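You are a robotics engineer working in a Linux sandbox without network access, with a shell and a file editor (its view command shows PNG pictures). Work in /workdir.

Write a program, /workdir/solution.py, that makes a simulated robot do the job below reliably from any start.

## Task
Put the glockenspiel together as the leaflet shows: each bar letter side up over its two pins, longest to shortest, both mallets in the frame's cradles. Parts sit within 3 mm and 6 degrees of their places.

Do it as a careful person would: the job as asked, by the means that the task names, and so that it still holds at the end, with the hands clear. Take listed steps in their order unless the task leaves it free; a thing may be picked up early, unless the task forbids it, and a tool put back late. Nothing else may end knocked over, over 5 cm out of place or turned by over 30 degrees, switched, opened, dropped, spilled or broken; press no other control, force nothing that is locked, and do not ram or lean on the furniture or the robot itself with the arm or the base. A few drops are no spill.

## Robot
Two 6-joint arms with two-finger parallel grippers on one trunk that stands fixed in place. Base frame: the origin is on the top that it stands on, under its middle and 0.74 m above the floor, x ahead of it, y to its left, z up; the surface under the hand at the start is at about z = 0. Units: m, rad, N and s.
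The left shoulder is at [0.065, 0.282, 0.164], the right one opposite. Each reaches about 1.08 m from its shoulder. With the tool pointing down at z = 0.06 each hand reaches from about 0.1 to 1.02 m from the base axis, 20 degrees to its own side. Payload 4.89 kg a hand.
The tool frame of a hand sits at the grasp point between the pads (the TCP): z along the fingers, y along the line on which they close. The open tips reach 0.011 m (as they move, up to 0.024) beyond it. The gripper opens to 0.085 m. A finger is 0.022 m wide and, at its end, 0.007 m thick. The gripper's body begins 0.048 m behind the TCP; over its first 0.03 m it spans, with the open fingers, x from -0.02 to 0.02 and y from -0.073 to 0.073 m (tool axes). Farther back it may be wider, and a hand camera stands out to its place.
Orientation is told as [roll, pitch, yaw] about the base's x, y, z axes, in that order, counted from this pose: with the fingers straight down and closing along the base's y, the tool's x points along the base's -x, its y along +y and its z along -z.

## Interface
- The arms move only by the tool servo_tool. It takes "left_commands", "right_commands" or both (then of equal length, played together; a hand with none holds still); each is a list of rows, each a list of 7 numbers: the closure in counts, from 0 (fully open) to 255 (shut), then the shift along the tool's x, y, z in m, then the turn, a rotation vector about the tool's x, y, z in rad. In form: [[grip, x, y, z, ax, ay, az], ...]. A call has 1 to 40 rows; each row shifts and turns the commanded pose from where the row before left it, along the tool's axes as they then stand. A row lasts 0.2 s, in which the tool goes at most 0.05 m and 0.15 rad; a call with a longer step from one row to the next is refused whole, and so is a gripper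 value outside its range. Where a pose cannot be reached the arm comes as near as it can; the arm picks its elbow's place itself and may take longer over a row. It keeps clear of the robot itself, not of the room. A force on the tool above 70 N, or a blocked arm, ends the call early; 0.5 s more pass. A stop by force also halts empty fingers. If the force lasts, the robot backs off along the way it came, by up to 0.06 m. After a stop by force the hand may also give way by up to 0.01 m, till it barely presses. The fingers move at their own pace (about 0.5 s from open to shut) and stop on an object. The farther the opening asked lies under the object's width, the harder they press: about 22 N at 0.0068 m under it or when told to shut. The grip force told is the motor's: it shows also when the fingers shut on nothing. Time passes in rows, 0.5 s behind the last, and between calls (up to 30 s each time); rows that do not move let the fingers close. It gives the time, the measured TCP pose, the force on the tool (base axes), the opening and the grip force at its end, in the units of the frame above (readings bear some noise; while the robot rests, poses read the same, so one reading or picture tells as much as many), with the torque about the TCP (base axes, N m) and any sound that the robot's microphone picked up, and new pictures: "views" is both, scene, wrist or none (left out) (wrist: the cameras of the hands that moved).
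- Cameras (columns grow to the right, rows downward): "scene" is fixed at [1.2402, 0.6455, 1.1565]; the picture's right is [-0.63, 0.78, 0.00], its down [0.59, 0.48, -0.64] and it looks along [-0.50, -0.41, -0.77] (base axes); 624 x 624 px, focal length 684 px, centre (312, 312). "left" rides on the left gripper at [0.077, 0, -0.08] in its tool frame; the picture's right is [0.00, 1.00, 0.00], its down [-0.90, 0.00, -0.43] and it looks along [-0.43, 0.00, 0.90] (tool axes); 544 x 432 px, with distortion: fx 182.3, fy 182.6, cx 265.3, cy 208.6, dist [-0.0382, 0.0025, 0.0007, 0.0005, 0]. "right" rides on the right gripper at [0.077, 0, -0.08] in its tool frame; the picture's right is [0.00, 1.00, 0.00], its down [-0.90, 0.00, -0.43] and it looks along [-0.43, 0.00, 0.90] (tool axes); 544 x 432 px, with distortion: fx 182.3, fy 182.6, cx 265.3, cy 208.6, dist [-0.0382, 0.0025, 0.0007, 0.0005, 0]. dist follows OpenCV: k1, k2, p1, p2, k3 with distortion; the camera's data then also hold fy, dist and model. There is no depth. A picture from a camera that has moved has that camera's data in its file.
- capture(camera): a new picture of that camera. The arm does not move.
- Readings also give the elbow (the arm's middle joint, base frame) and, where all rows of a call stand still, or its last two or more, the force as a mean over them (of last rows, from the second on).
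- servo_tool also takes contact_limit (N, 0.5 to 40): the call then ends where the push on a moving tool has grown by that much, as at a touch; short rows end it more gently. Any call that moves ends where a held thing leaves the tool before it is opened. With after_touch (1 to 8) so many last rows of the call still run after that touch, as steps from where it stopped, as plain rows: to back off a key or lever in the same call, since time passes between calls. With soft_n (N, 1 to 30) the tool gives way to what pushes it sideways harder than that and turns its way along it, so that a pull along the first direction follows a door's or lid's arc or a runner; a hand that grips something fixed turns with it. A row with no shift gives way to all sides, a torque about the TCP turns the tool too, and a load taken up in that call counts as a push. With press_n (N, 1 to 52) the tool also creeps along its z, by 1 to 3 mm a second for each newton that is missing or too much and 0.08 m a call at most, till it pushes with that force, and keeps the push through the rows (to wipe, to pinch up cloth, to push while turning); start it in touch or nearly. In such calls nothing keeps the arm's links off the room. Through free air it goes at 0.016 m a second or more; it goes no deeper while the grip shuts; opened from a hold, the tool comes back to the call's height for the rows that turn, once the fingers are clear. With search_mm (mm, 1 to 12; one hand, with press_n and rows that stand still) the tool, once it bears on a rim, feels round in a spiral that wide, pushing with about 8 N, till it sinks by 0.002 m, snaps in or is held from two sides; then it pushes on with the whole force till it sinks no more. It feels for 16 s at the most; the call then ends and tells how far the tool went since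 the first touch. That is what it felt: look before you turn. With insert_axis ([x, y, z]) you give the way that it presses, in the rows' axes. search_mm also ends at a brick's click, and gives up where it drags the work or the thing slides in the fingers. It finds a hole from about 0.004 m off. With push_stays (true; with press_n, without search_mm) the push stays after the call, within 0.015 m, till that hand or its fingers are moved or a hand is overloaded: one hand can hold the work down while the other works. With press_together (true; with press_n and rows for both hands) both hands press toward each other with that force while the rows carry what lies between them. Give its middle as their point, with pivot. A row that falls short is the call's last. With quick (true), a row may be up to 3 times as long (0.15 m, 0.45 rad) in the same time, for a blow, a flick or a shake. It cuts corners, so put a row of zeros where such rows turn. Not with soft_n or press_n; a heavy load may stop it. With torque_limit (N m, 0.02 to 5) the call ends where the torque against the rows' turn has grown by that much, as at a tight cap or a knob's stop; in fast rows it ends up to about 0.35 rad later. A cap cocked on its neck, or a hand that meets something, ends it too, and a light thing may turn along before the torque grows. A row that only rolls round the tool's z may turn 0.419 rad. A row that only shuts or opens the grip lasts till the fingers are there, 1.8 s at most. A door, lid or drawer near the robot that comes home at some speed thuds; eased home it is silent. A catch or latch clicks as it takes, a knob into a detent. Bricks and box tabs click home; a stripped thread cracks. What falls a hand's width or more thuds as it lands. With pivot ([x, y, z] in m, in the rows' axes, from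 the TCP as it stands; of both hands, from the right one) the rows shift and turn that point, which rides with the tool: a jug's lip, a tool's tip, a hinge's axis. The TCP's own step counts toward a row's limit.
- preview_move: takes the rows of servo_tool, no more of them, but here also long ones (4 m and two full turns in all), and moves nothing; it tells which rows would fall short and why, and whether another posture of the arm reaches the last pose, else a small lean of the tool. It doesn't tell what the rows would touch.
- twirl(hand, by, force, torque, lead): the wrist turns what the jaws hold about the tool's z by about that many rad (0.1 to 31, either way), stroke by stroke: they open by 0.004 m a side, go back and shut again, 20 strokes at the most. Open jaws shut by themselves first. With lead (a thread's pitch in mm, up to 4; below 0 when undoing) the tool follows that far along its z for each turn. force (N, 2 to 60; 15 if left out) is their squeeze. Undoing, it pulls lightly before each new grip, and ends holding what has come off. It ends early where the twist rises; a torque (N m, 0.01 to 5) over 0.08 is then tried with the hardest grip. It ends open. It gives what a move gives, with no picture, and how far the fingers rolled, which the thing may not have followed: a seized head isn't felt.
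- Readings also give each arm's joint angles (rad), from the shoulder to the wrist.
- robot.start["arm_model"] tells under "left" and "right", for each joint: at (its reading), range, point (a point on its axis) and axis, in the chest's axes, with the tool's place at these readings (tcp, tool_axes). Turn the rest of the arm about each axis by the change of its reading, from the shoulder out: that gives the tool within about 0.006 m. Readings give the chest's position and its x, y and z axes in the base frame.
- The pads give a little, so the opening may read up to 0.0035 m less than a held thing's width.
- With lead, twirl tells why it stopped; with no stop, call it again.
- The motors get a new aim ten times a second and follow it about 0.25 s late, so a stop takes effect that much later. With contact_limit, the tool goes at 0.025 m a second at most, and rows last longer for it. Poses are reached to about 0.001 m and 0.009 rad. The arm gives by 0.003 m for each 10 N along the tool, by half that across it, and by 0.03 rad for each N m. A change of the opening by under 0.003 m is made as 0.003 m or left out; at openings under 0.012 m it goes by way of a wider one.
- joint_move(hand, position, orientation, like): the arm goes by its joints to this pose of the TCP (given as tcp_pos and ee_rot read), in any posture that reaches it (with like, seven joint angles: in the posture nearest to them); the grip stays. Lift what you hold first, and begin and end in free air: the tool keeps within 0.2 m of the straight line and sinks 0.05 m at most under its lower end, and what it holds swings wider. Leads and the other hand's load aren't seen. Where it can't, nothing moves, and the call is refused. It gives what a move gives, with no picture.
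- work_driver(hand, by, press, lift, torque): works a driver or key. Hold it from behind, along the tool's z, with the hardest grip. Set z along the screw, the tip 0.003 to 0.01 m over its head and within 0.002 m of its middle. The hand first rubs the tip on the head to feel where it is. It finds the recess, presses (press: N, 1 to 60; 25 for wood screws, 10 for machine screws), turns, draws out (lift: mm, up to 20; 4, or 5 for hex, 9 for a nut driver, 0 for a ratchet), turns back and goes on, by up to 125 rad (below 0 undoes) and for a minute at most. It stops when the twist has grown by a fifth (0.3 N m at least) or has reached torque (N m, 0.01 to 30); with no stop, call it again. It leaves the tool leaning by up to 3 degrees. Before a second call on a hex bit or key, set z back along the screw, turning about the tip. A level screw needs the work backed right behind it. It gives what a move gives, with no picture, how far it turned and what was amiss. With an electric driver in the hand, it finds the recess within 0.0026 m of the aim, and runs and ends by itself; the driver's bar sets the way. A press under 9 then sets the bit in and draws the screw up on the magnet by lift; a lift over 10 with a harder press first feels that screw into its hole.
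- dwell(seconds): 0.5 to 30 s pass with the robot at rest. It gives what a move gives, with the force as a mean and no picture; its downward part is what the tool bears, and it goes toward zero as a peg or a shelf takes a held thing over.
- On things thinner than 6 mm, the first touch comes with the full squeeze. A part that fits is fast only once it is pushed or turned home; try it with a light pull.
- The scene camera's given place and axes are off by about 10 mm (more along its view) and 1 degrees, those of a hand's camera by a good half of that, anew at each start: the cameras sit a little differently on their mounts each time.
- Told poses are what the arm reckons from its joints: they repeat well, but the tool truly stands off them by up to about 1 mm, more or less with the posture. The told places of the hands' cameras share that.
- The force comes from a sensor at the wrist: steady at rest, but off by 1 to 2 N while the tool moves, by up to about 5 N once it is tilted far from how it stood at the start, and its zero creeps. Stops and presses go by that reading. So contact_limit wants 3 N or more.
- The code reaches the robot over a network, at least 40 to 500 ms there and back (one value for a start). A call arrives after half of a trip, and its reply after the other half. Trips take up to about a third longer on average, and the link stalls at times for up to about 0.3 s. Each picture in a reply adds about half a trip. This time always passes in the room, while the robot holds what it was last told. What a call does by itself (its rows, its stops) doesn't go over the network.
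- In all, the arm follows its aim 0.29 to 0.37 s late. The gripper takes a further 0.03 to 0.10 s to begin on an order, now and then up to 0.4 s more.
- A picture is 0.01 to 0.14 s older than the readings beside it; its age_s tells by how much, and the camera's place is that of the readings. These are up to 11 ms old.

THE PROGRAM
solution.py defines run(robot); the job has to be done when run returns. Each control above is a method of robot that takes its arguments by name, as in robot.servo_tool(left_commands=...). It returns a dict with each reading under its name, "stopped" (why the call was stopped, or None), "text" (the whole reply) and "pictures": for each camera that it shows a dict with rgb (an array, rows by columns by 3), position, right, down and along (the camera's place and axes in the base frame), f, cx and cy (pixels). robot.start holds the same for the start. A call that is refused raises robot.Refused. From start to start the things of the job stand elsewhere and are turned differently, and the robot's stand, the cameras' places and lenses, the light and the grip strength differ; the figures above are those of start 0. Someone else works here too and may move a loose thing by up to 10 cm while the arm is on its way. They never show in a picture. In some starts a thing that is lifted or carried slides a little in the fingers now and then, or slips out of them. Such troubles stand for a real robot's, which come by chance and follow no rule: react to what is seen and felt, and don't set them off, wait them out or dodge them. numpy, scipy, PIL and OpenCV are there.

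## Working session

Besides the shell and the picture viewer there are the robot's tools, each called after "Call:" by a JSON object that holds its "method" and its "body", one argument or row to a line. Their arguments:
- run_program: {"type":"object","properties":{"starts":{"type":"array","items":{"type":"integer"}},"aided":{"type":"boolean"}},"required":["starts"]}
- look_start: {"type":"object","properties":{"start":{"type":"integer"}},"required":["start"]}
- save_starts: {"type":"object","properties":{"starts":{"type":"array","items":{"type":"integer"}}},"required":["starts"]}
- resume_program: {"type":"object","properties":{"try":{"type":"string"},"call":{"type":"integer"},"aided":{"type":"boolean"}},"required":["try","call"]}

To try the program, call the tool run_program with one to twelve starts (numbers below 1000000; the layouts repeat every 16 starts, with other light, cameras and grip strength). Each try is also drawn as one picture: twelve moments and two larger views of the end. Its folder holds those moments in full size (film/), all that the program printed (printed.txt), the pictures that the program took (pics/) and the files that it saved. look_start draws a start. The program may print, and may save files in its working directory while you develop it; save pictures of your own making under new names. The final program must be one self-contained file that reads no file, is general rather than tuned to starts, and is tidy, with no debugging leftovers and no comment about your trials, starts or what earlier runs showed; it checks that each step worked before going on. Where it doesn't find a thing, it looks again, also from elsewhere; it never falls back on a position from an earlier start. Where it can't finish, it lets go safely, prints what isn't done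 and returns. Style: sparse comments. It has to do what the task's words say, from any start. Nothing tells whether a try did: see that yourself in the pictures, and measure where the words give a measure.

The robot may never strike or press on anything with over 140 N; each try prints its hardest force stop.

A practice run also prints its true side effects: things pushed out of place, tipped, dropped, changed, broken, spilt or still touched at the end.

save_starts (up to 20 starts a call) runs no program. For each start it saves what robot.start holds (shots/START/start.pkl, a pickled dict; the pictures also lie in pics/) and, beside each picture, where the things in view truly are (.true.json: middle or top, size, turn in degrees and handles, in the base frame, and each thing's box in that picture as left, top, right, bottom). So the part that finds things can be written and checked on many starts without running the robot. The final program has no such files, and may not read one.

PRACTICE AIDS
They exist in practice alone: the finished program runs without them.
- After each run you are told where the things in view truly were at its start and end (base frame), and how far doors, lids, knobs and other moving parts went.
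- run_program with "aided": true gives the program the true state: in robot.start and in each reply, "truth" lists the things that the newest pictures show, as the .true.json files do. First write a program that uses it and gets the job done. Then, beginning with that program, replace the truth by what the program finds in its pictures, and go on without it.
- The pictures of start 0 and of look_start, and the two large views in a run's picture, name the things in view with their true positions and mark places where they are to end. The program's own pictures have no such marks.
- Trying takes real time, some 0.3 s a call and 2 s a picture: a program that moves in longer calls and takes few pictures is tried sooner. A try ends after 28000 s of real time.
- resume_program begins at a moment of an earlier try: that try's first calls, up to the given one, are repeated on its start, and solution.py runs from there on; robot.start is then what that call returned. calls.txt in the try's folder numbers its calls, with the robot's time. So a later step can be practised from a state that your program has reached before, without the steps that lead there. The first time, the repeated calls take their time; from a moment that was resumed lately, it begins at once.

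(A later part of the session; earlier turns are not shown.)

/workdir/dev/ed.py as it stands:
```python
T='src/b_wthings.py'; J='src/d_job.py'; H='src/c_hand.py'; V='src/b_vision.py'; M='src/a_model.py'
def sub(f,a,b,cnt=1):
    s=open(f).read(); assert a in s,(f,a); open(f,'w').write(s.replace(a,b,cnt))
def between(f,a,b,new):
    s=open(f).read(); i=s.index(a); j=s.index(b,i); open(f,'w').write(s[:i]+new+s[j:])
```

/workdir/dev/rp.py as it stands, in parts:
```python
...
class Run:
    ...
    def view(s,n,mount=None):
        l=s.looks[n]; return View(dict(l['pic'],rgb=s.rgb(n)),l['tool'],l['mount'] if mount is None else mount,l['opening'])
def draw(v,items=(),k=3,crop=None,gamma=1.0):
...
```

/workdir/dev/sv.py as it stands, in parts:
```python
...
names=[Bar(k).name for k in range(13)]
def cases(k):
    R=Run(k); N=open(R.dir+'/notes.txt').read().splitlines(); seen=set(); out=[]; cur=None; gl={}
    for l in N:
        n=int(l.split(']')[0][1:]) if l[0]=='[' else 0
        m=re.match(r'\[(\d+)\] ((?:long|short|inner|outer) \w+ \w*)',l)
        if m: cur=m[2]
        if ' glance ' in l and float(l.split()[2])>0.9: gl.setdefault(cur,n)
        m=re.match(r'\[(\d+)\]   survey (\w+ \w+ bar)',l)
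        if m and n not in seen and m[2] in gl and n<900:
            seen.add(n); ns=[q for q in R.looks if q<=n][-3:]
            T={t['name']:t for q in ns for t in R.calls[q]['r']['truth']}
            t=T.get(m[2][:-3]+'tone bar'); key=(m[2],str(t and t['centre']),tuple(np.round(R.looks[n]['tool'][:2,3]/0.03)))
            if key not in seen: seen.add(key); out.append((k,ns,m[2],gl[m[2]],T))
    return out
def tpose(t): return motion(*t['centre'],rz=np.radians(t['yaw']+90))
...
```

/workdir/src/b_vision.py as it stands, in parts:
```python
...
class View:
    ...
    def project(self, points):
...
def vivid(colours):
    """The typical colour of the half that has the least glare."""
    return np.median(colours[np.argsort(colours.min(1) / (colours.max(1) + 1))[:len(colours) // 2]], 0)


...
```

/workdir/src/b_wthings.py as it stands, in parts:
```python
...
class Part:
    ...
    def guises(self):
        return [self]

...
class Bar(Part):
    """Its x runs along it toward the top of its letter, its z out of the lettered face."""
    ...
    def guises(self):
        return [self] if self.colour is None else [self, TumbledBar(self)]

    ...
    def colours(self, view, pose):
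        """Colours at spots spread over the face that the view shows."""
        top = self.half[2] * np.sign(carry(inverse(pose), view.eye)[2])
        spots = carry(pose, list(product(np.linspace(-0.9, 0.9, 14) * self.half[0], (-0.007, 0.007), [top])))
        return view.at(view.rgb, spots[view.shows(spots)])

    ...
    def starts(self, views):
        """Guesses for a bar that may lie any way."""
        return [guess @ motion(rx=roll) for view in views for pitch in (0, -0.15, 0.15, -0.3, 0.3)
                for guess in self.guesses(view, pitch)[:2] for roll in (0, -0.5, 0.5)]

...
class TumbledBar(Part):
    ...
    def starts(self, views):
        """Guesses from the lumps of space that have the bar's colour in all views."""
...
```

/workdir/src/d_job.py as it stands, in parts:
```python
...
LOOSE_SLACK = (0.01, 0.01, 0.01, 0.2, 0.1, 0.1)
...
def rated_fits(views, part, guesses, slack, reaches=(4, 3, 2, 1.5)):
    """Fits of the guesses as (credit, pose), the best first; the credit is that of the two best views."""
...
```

```bash
cat /tmp/bash_jobs.1000/5b4174a1d1e5/stdout | sed 's/, / /g' | cut -c1-110; cd /workdir; python - <<'EOF'
import pickle,numpy as np
O=pickle.load(open('/tmp/sv.pkl','rb')); print(sorted(float(r[0][0]) for *_,r in O if r[0][0]>0.9 and r[0][1]<4))
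EOF
```

```text
143
17:48 100 long orange bar 0.15 129 [(0.45 153.0 58.0) (0.48 339.0 40.0)] 
17:48 122 long orange bar 0.14 129 [(0.58 199.0 21.0) (0.0 0.0 0.0)] 
17:48 173 long yellow bar 0.05 90 [(0.74 4.0 14.0) (0.85 1.0 89.0)] 
17:48 191 long yellow bar 0.0 90 [(0.39 73.0 23.0) (0.45 179.0 48.0)] 
17:48 211 long yellow bar 0.2 90 [(0.55 256.0 32.0) (0.49 14.0 89.0)] 
17:48 241 long yellow bar 0.22 90 [(0.65 252.0 1.0) (0.56 411.0 55.0)] 
17:48 251 long yellow bar 0.03 90 [(0.59 202.0 21.0) (0.71 8.0 89.0)] 
17:49 123 long green bar 0.15 0 [(0.88 2.0 1.0) (0.93 6.0 18.0)] 
17:49 145 long green bar 0.2 0 [(0.66 4.0 0.0) (0.0 0.0 0.0)] 
17:49 166 long green bar 0.08 0 [(0.82 1.0 0.0) (0.44 9.0 24.0)] 
17:49 177 long green bar 0.09 90 [(0.39 224.0 17.0) (0.48 3.0 86.0)] 
17:49 187 long green bar 0.08 90 [(0.31 59.0 16.0) (0.82 14.0 89.0)] FALSE
17:49 196 long green bar 0.01 90 [(0.58 238.0 29.0) (0.99 1.0 89.0)] 
17:49 232 long green bar 0.07 90 [(0.45 293.0 16.0) (0.5 1.0 89.0)] 
17:49 240 long green bar 0.05 90 [(0.41 39.0 19.0) (0.97 1.0 89.0)] 
17:49 250 long green bar 0.01 90 [(0.35 266.0 10.0) (0.8 1.0 89.0)] 
17:49 796 long purple bar 0.09 43 [(0.27 10.0 30.0) (0.98 2.0 43.0)] 
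17:50 78 long green bar 0.18 83 [(0.26 18.0 33.0) (0.46 8.0 82.0)] 
17:50 88 long green bar 0.01 83 [(0.32 245.0 9.0) (0.97 0.0 83.0)] 
17:50 126 long green bar 0.01 83 [(0.54 5.0 34.0) (0.98 0.0 83.0)] 
17:50 138 long green bar 0.03 83 [(0.5 2.0 35.0) (0.84 0.0 83.0)] 
17:50 210 long purple bar 0.28 0 [(1.0 4.0 1.0) (0.0 0.0 0.0)] 
17:50 504 long green bar 0.07 90 [(0.43 67.0 12.0) (0.0 0.0 0.0)] 
17:50 626 long green bar 0.05 90 [(0.3 122.0 18.0) (0.0 0.0 0.0)] 
17:50 638 long green bar 0.13 90 [(0.43 138.0 12.0) (0.0 0.0 0.0)] 
21:53 34 long red bar 0.05 150 [(0.61 139.0 7.0) (0.51 198.0 79.0)] 
21:53 45 long red bar 0.11 150 [(0.48 116.0 20.0) (0.15 282.0 42.0)] 
21:53 60 long red bar 0.01 157 [(0.65 1.0 6.0) (0.52 196.0 85.0)] 
21:53 75 long red bar 0.13 157 [(0.5 133.0 20.0) (0.62 128.0 41.0)] 
21:53 89 long red bar 0.0 157 [(0.46 140.0 9.0) (0.39 150.0 80.0)] 
21:53 114 long red bar 0.17 157 [(0.46 137.0 36.0) (0.65 25.0 72.0)] 
21:54 221 short yellow bar 0.13 28 [(0.49 203.0 10.0) (0.62 103.0 85.0)] 
21:54 229 short yellow bar 0.09 28 [(0.63 58.0 35.0) (0.82 257.0 39.0)] FALSE
21:54 239 short yellow bar 0.0 28 [(0.58 10.0 11.0) (0.48 151.0 40.0)] 
21:54 271 short yellow bar 0.09 28 [(0.64 59.0 36.0) (0.79 289.0 38.0)] FALSE
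21:54 287 short yellow bar 0.16 28 [(0.37 373.0 7.0) (0.62 252.0 43.0)] 
21:54 293 short yellow bar 0.12 28 [(0.59 171.0 11.0) (0.76 19.0 28.0)] FALSE
21:55 141 long blue bar 0.17 150 [(0.32 80.0 4.0) (0.26 380.0 31.0)] 
21:55 171 long blue bar 0.25 150 [(0.59 202.0 10.0) (0.73 209.0 18.0)] FALSE
21:55 189 long blue bar 0.21 150 [(0.45 204.0 41.0) (0.73 209.0 20.0)] FALSE
21:55 235 long blue bar 0.17 150 [(0.44 183.0 1.0) (0.48 363.0 36.0)] 
21:55 293 long blue bar 0.16 150 [(0.46 198.0 34.0) (0.74 210.0 19.0)] FALSE
21:55 299 long blue bar 0.1 150 [(0.84 1.0 18.0) (0.64 210.0 21.0)] 
21:55 335 long blue bar 0.24 150 [(0.55 202.0 10.0) (0.71 209.0 18.0)] FALSE
21:57 74 long orange bar 0.11 90 [(0.6 155.0 44.0) (0.17 234.0 74.0)] 
21:57 131 long orange bar 0.17 90 [(0.6 198.0 57.0) (0.42 157.0 76.0)] 
21:57 151 long orange bar 0.19 90 [(0.74 199.0 53.0) (0.06 215.0 82.0)] FALSE
21:57 197 long orange bar 0.08 90 [(0.59 192.0 33.0) (0.0 0.0 0.0)] 
21:57 233 long orange bar 0.01 90 [(0.51 79.0 32.0) (0.88 6.0 43.0)] 
[0.92, 0.93, 0.94, 0.95, 0.95, 0.96, 0.97, 0.98, 0.98, 0.98, 0.98, 0.98, 0.99, 0.99, 0.99, 0.99, 0.99, 0.99, 0.99, 1.0, 1.0, 1.0, 1.0, 1.0, 1.0, 1.0, 1.0, 1.0, 1.0, 1.0, 1.0, 1.0, 1.0, 1.0, 1.0, 1.0, 1.0, 1.0, 1.0, 1.0, 1.0, 1.0, 1.0, 1.0, 1.0, 1.0, 1.0, 1.0, 1.0, 1.0, 1.0, 1.0, 1.0, 1.0, 1.0, 1.0, 1.0, 1.0, 1.0, 1.0, 1.0, 1.0, 1.0, 1.0, 1.0, 1.0, 1.0, 1.0, 1.0, 1.0, 1.0, 1.0]
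```

```bash
cd /workdir && cat > /tmp/e7.py <<'EOF'
import sys; sys.path.insert(0,'dev')
from ed import *
sub(T,"for pitch in (0, -0.15, 0.15, -0.3, 0.3)","for pitch in np.arange(-3, 4) * 0.16")
EOF
python /tmp/e7.py; cat > /tmp/v2.py <<'EOF'
import sys; sys.path.insert(0,'dev')
from sv import *
import sv
want={('21:53',60),('21:53',89),('21:54',239),('17:48',191),('17:48',251)}
rows=[]
for k in ('21:53','21:54','17:48'):
  for c in cases(k):
    if (k,c[1][-1]) not in want: continue
    k,ns,name,g,TT=c; R=Run(k); views=[R.view(n) for n in ns]; bar=Bar(names.index(name)); key=name[:-3]+'tone bar'
    t0=[t for t in R.calls[g]['r']['truth'] if t['name']==key][0]; bar.colour=vivid(bar.colours(R.view(g),tpose(t0))); t=TT[key]
    print(k,ns,t['centre'],t['yaw'],t['tilt'],bar.colour)
    best=None
    for guise in bar.guises():
        t1=time.time(); st=guise.starts(views); near=[p for p in st if np.linalg.norm(p[:3,3]-t['centre'])<0.02]; r=rated_fits(views,guise,near,LOOSE_SLACK)
        print('  ',type(guise).__name__,len(st),len(near),[(round(float(c),2),int(1000*np.linalg.norm(p[:3,3]-t['centre'])),int(np.degrees(np.arccos(abs(p[2,2]))))) for c,p in r[:4]])
        if r and (best is None or r[0][0]>best[0]): best=(r[0][0],guise,r[0][1])
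    row=[]
    for v in views:
        u=np.clip(v.project(np.array(t['centre'])).astype(int),(110,70),(434,362)); row.append(draw(v,[best[1:]] if best else [],2,(u[0]-110,u[1]-70,u[0]+110,u[1]+70)))
    rows.append(np.hstack(row))
cv2.imwrite('v/a.png',np.vstack(rows))
EOF
python /tmp/v2.py
```

```text
21:53 [56, 58, 60] [0.414, -0.202, 0.007] -89.0 157 [181.27313  76.90755  69.26033]
   Bar 126 3 [(0.56, 3, 29), (0.54, 2, 8), (0.54, 5, 40)]
   TumbledBar 44 0 []
21:53 [85, 87, 89] [0.414, -0.202, 0.007] -89.0 157 [181.27313  76.90755  69.26033]
   Bar 126 3 [(0.48, 11, 42), (0.44, 9, 37), (0.32, 8, 29)]
   TumbledBar 40 0 []
21:54 [235, 237, 239] [0.536, 0.035, 0.029] 96.0 28 [218.05771 172.26147  78.08862]
   Bar 126 36 [(0.99, 0, 28), (0.99, 0, 28), (0.99, 0, 28), (0.99, 0, 28)]
   TumbledBar 28 0 []
17:48 [187, 189, 191] [0.452, -0.067, 0.056] 3.0 90 [169.99472  129.52652   50.794075]
   Bar 126 0 []
   TumbledBar 52 0 []
17:48 [247, 249, 251] [0.452, -0.067, 0.056] 3.0 90 [169.99472  129.52652   50.794075]
   Bar 126 0 []
   TumbledBar 44 4 [(0.71, 8, 89), (0.58, 7, 56), (0.38, 8, 55), (0.34, 9, 18)]
```

View /workdir/v/a.png

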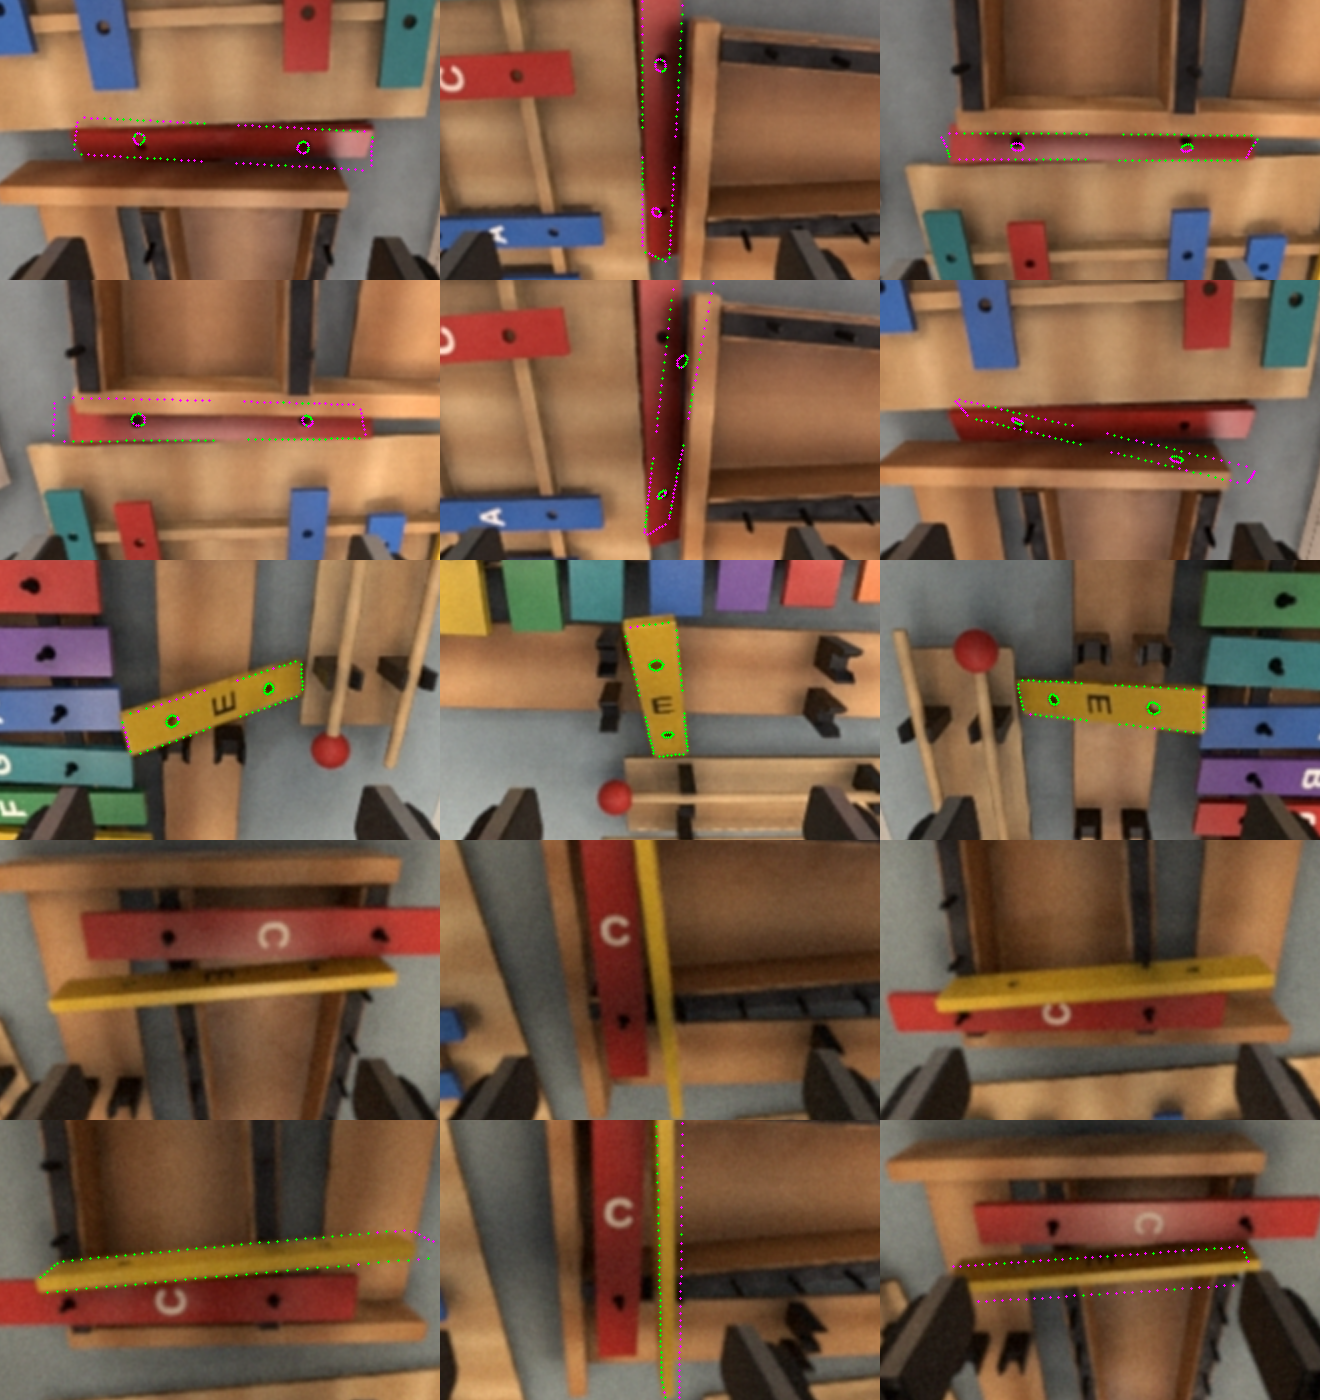

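```bash
cd /workdir; wc -l src/*.py; cat src/a_model.py src/b_vision.py
```

```text
  171 src/a_model.py
  173 src/b_vision.py
  303 src/b_wthings.py
  101 src/c_hand.py
  518 src/d_job.py
 1266 total
"""Assembles the glockenspiel: 13 bars over their pins, then both mallets into the cradles."""
from collections import namedtuple
from itertools import combinations, product

import cv2
import numpy as np
from scipy.ndimage import label
from scipy.optimize import least_squares
from scipy.spatial.transform import Rotation

# Sizes in m. The frame's x runs from the bars to the cradles, its y from long bars to short ones.
BAR_LENGTHS = 0.1733 * 2 ** (-np.array([0, 2, 4, 5, 7, 9, 11, 12, 14, 16, 17, 19, 21]) / 24)
BAR_WIDTH, BAR_HEIGHT, BAR_PITCH = 0.022, 0.006, 0.030
HOLE_AT, HOLE_RADIUS = 0.276, 0.0032
FELT_TOP, PIN_TOP, PIN_RADIUS = 0.0445, 0.061, 0.002
BOARD_BAR_Z = 0.023
CRADLE_X, CRADLE_Y, CRADLE_FLOOR, CRADLE_TOP = (0.0909, 0.1219), 0.060, 0.029, 0.040
MALLET_HALF, HEAD_AT, HEAD_RADIUS, SHAFT_RADIUS = 0.115, 0.104, 0.0108, 0.0032

# Hue in degrees where each paint begins, is full, stays full and ends; in the order of the notes.
PAINTS = {
    'red': (-30, -15, 9, 17), 'orange': (9, 17, 24, 38), 'yellow': (32, 40, 58, 75),
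    'green': (65, 85, 142, 162), 'teal': (142, 162, 192, 208), 'blue': (198, 212, 240, 258),
    'purple': (240, 258, 305, 335),
}
LETTERS = ('.###. ####. ##### ##### .###. ..#.. ####.',
           '#...# #...# #.... #.... #.... .#.#. #...#',
           '#.... #...# ####. ####. #.### .#.#. ####.',
           '#...# #...# #.... #.... #...# ##### #...#',
           '.###. ####. ##### #.... .###. #...# ####.')

Box = namedtuple('Box', 'pose half')
Marks = namedtuple('Marks', 'points tangents normals inner group')
Edges = namedtuple('Edges', 'view points pixels normals group found')
Fit = namedtuple('Fit', 'pose support')
SPOKES = np.array([(np.cos(a), np.sin(a), 0) for a in np.arange(16) * np.pi / 8])


# ---------------------------------------------------------------- geometry

def pose_of(position=(0, 0, 0), axes=np.eye(3)):
    pose = np.eye(4)
    pose[:3, :3], pose[:3, 3] = axes, position
    return pose


def motion(x=0.0, y=0.0, z=0.0, rx=0.0, ry=0.0, rz=0.0):
    return pose_of((x, y, z), Rotation.from_rotvec([rx, ry, rz]).as_matrix())


def motion_between(a, b):
    step = inverse(a) @ b
    return np.r_[step[:3, 3], Rotation.from_matrix(step[:3, :3]).as_rotvec()]


def inverse(pose):
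    return pose_of(-pose[:3, :3].T @ pose[:3, 3], pose[:3, :3].T)


def carry(pose, points):
    return np.asarray(points, float) @ pose[:3, :3].T + pose[:3, 3]


def apart(a, b):
    return np.linalg.norm(a[:3, 3] - b[:3, 3])


def heading(pose):
    return np.arctan2(pose[1, 0], pose[0, 0])


def levelled(pose):
    return motion(*pose[:3, 3], rz=heading(pose))


def raised(pose, height):
    return motion(z=max(height - pose[2, 3], 0)) @ pose


def turned(pose, rotation):
    """The pose turned on the spot by a rotation vector in base axes."""
    return pose_of(pose[:3, 3], Rotation.from_rotvec(rotation).as_matrix() @ pose[:3, :3])


def unit(vectors):
    return vectors / np.maximum(np.linalg.norm(vectors, axis=-1, keepdims=True), 1e-12)


def span(x, y, z):
    limits = np.array([x, y, z], float)
    return Box(pose_of(limits.mean(1)), np.abs(limits[:, 1] - limits[:, 0]) / 2)


def placed(pose, boxes):
    return [Box(pose @ box.pose, box.half) for box in boxes]


def overlap(a, b):
    if apart(a.pose, b.pose) > np.linalg.norm(a.half) + np.linalg.norm(b.half):
        return False
    first, second = a.pose[:3, :3].T, b.pose[:3, :3].T
    axes = np.vstack([first, second, np.cross(first[:, None], second).reshape(-1, 3)])
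    reach = np.abs(axes @ first.T) @ a.half + np.abs(axes @ second.T) @ b.half
    return (np.abs(axes @ (a.pose - b.pose)[:3, 3]) <= reach + 1e-9).all()


def collide(boxes, others):
    return any(overlap(a, b) for a, b in product(boxes, others))


def blocked(boxes, eye, points, through=False):
    """Which sight lines from the eye meet a box before their point (or anywhere, with through)."""
    hit = np.zeros(points.shape[:-1], bool)
    for box in boxes:
        origin = carry(inverse(box.pose), eye)
        ray = (points - eye) @ box.pose[:3, :3] + 1e-12
        a, b = (-box.half - origin) / ray, (box.half - origin) / ray
        enter, leave = np.minimum(a, b).max(-1), np.maximum(a, b).min(-1)
        hit |= (enter < leave) & (leave > 0) & (through | (enter < 0.995))
    return hit


def marks_of(points, tangents, normals, depth, group):
    """Outline points; the thing's own colour is taken depth behind each."""
    points = np.array(points, float).reshape(-1, 3)
    tangents, normals = (np.broadcast_to(v, points.shape).astype(float) for v in (tangents, normals))
    return Marks(points, tangents, normals, points - depth * normals, np.full(len(points), group))


def silhouette(box, eye, spacing, group):
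    origin, axes = carry(inverse(box.pose), eye), box.pose[:3, :3]
    parts = []
    for k in np.flatnonzero(box.half > 0.004):
        i, j, room = (k + 1) % 3, (k + 2) % 3, box.half[k] - 0.002
        for si, sj in product((1, -1), repeat=2):
            if (origin[i] * si > box.half[i]) != (origin[j] * sj > box.half[j]):
                edge = np.zeros((int(2 * room / spacing) + 2, 3))
                edge[:, i], edge[:, j] = si * box.half[i], sj * box.half[j]
                edge[:, k] = np.linspace(-room, room, len(edge))
                normals = unit(np.cross(np.eye(3)[k], edge - origin))
                normals *= np.sign((normals * edge).sum(1))[:, None]
                parts.append(marks_of(carry(box.pose, edge), axes[:, k], normals @ axes.T, 0.002, group))
    return parts


def joined(parts):
    return Marks(*(np.concatenate(column) for column in zip(*parts)))


def chosen(marks, keep):
    return Marks(*(column[keep] for column in marks))


def tip_reach(opening):
    """How far the fingertips lie beyond the TCP; the fingers swing on an arc."""
    return np.sqrt(0.0567 ** 2 - (opening / 2 - 0.0055) ** 2) - 0.0320


def lowest_tip(tool, opening):
    return carry(tool, list(product((-0.011, 0.011), (-opening / 2, opening / 2), [tip_reach(opening)])))[:, 2].min()


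def gripper_boxes(opening):
    tip, inside = tip_reach(opening), opening / 2
    boxes = [span((-0.038, 0.038), (-0.04, 0.04), (-0.15, -0.075)),
             span((-0.02, 0.02), (-0.073, 0.073), (-0.078, -0.048))]
    for side in (-1, 1):
        boxes += [span((-0.011, 0.011), (side * inside, side * (inside + 0.008)), (tip - 0.018, tip)),
                  span((-0.012, 0.012), (side * inside, side * (inside + 0.014)), (tip - 0.04, tip - 0.018)),
                  span((-0.02, 0.02), (side * inside, side * (inside + 0.035)), (-0.048, tip - 0.04))]
    return boxes


# ---------------------------------------------------------------- pictures

class View:
    """One picture of a hand camera, with the tool's pose and the fingers that hide parts of it."""

    def __init__(self, picture, tool, mount, opening):
        self.rgb = cv2.GaussianBlur(picture['rgb'].astype(np.float32), (0, 0), 0.5)
        self.hsv = cv2.cvtColor(cv2.GaussianBlur(self.rgb, (0, 0), 0.8) / 255, cv2.COLOR_RGB2HSV)
        self.focal = np.array([picture['f'], picture.get('fy', picture['f'])])
        self.centre = np.array([picture['cx'], picture['cy']])
        self.lens = np.array(picture.get('dist', np.zeros(5)), float)
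        self.tool = tool
        self.hand = placed(tool, gripper_boxes(opening))
        self.remount(mount)

    def remount(self, mount):
        self.camera = self.tool @ mount
        self.eye = self.camera[:3, 3]
        self.spots = None

    def project(self, points):
        q = (points - self.eye) @ self.camera[:3, :3]
        depth = np.maximum(q[..., 2], 0.3 * np.hypot(q[..., 0], q[..., 1]) + 1e-6)
        x, y = q[..., 0] / depth, q[..., 1] / depth
        k1, k2, p1, p2, k3 = self.lens
        r2 = x * x + y * y
        gain = 1 + r2 * (k1 + r2 * (k2 + r2 * k3))
        return np.stack([x * gain + 2 * p1 * x * y + p2 * (r2 + 2 * x * x),
                         y * gain + p1 * (r2 + 2 * y * y) + 2 * p2 * x * y], -1) * self.focal + self.centre

    def shows(self, points, hiding=()):
        pixels = self.project(points)
        inside = ((pixels > 3) & (pixels < np.array(self.rgb.shape[1::-1]) - 4)).all(-1)
        return inside & ~blocked(self.hand + list(hiding), self.eye, points)

    def at(self, image, points):
        return sample(image, self.project(points))

    def flat(self, image, centre, radius, cell):
        """The image laid onto the level plane through centre: its grid of points, values and what is in sight."""
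        steps = np.arange(-radius, radius + cell / 2, cell)
        grid = np.stack([*np.meshgrid(steps, steps, indexing='ij'), np.zeros((len(steps),) * 2)], -1) + centre
        shown = self.shows(grid[::4, ::4]).astype(np.uint8)
        return grid, self.at(image, grid), cv2.resize(shown, grid.shape[:2], interpolation=cv2.INTER_NEAREST)

    def paint(self, name):
        """How much each pixel looks like that paint, from 0 to 1."""
        limits = np.array(PAINTS[name], float)
        hue = (self.hsv[..., 0] - limits.mean() + 180) % 360 - 180 + limits.mean()
        return (np.interp(hue, limits, [0, 1, 1, 0]) * np.interp(self.hsv[..., 1], [0.08, 0.3], [0, 1])
                * np.interp(self.hsv[..., 2], [0.08, 0.18], [0, 1])).astype(np.float32)

    def darkness(self):
        value = self.hsv[..., 2]
        relative = value / (cv2.GaussianBlur(value, (0, 0), 10) + 0.01)
        return np.interp(relative, [0.5, 0.95], [1, 0]).astype(np.float32)

    def dark_spots(self):
        """Where rays to hole-sized dark spots meet the bars' usual height, and how dark each is."""
        if self.spots is None:
            radius = min(1.5 * self.eye[2], 0.45)
            grid, value, shown = self.flat(np.log(self.rgb.max(-1) + 10), np.r_[self.eye[:2], 0.026], radius, 0.001)
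            smooth = cv2.GaussianBlur(value, (0, 0), 1.2)
            ring = np.min([np.roll(smooth, step, (0, 1)) for step in
                           ((7, 0), (-7, 0), (0, 7), (0, -7), (5, 5), (5, -5), (-5, 5), (-5, -5))], 0)
            depth = (ring - cv2.GaussianBlur(value, (0, 0), 1.8)) * shown
            peaks = (depth >= cv2.dilate(depth, np.ones((9, 9), np.uint8))) & (depth > 0.06)
            best = np.argsort(-depth[peaks])[:150]
            self.spots = grid[peaks][best], depth[peaks][best]
        return self.spots


def sample(image, pixels):
    flat = pixels.reshape(-1, 2).astype(np.float32)
    rows = np.resize(flat, (len(flat) // 1024 + 1, 1024, 2))
    values = cv2.remap(image, rows, None, cv2.INTER_LINEAR, borderMode=cv2.BORDER_REPLICATE)
    return values.reshape(-1, *image.shape[2:])[:len(flat)].reshape(pixels.shape[:-1] + image.shape[2:])


def match_stencil(view, image, stencil, size, centre, radius, turns, count, cell=0.002):
    """The best level poses of a stencil(x, y) of weights, in the plane through centre."""
    grid, plane, shown = view.flat(image, centre, radius + size, cell)
    steps = np.arange(-round(size / cell), round(size / cell) + 1) * cell
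    x, y = np.meshgrid(steps, steps, indexing='ij')
    best, best_turn = np.full(plane.shape, -np.inf, np.float32), np.zeros(plane.shape)
    for turn in turns:
        weights = stencil(x * np.cos(turn) + y * np.sin(turn), y * np.cos(turn) - x * np.sin(turn))
        up, down = np.maximum(weights, 0), np.maximum(-weights, 0)
        kernel = (up / up.sum() - down / down.sum()).astype(np.float32)
        score = cv2.filter2D(plane * shown, -1, kernel, borderType=cv2.BORDER_CONSTANT)
        best_turn[score > best] = turn
        best = np.maximum(best, score)
    best[np.linalg.norm(grid - centre, axis=-1) > radius] = 0
    found = []
    while len(found) < count and best.max() > 0.1:
        peak = np.unravel_index(best.argmax(), best.shape)
        found.append(motion(*grid[peak], rz=best_turn[peak]))
        best[np.linalg.norm(grid - grid[peak], axis=-1) < 0.02] = 0
    return found


# ---------------------------------------------------------------- fitting outlines to edges

def find_edges(view, thing, pose, reach, hiding=()):
    """For each visible mark of the thing, the picture's edge across it within reach pixels."""
    marks = thing.marks(carry(inverse(pose), view.eye))
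    points, normals = carry(pose, marks.points), marks.normals @ pose[:3, :3].T
    keep = view.shows(points, hiding) & view.shows(points + 0.002 * normals, hiding)
    marks, points, normals = chosen(marks, keep), points[keep], normals[keep]
    pixels = view.project(points)
    along = view.project(points + 1e-4 * marks.tangents @ pose[:3, :3].T) - pixels
    across = unit(along[:, ::-1] * [-1, 1])
    across *= np.sign((across * (view.project(points + 1e-4 * normals) - pixels)).sum(1))[:, None]
    offsets = np.arange(-reach - 1, reach + 1.01, 0.25)
    strips = sample(view.rgb, pixels[:, None] + across[:, None] * offsets[:, None])
    level = thing.unlike(strips, view.at(view.rgb, carry(pose, marks.inner))[:, None])
    slope = level[:, 4:] - level[:, :-4]
    before, middle, after = slope[:, :-2], slope[:, 1:-1], slope[:, 2:]
    offsets = offsets[3:-3]
    merit = (middle * (middle >= before) * (middle >= after) * (middle > thing.faintest)
             * np.exp(-0.5 * (offsets / reach) ** 2) / (1 + 8 * level[:, 1:-5]))
    pick = np.arange(len(points)), merit.argmax(1)
    bend = np.minimum(before[pick] - 2 * middle[pick] + after[pick], -1e-9)
    offset = offsets[pick[1]] + np.clip(0.125 * (before[pick] - after[pick]) / bend, -0.2, 0.2)
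    return Edges(view, marks.points, pixels + across * offset[:, None], across, marks.group, merit[pick] > 0)


def misfit(edges, pose):
    gap = edges.view.project(carry(pose, edges.points)) - edges.pixels
    return (gap * edges.normals).sum(1) * edges.found


def fit_outline(views, thing, guess, slack, reaches=(4, 3, 2, 1.5, 1.5), hiding=()):
    """Moves the guess onto the pictures' edges; slack is its uncertainty along and about its own axes."""
    def errors(step):
        return np.concatenate([misfit(e, guess @ motion(*step)) for e in edges])

    slack, change = np.array(slack, float), np.zeros(6)
    for reach in reaches:
        edges = [find_edges(view, thing, guess @ motion(*change), reach, hiding) for view in views]
        for _ in range(3):
            error = errors(change)
            slopes = np.column_stack([(errors(change + 1e-6 * axis) - error) / 1e-6 for axis in np.eye(6)])
            weighted = slopes.T / (1 + (error / (0.3 * reach)) ** 2)
            change -= np.linalg.solve(weighted @ slopes + np.diag(slack ** -2.0),
                                      weighted @ error + change / slack ** 2)
    pose = guess @ motion(*change)
    return Fit(pose, [support_of(e, pose, thing.groups) for e in edges])


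def support_of(edges, pose, groups):
    """For each group of marks, how many lie on an edge and how many are in sight."""
    good = (np.abs(misfit(edges, pose)) < 0.8) & edges.found
    return {name: (int(good[edges.group == name].sum()), int((edges.group == name).sum())) for name in groups}


def share(support, *groups):
    good, seen = np.sum([support[name] for name in groups], 0)
    return good / max(seen, 1)


def vivid(colours):
    """The typical colour of the half that has the least glare."""
    return np.median(colours[np.argsort(colours.min(1) / (colours.max(1) + 1))[:len(colours) // 2]], 0)


def unlike_colour(strips, inner):
    """Distance from the thing's own colour, in which mere shading counts less."""
    shade = ((strips - inner) * unit(inner)).sum(-1)
    distance = np.sqrt(np.maximum(((strips - inner) ** 2).sum(-1) - 0.5 * shade ** 2, 0))
    return distance / (np.linalg.norm(inner, axis=-1) + 20)
```

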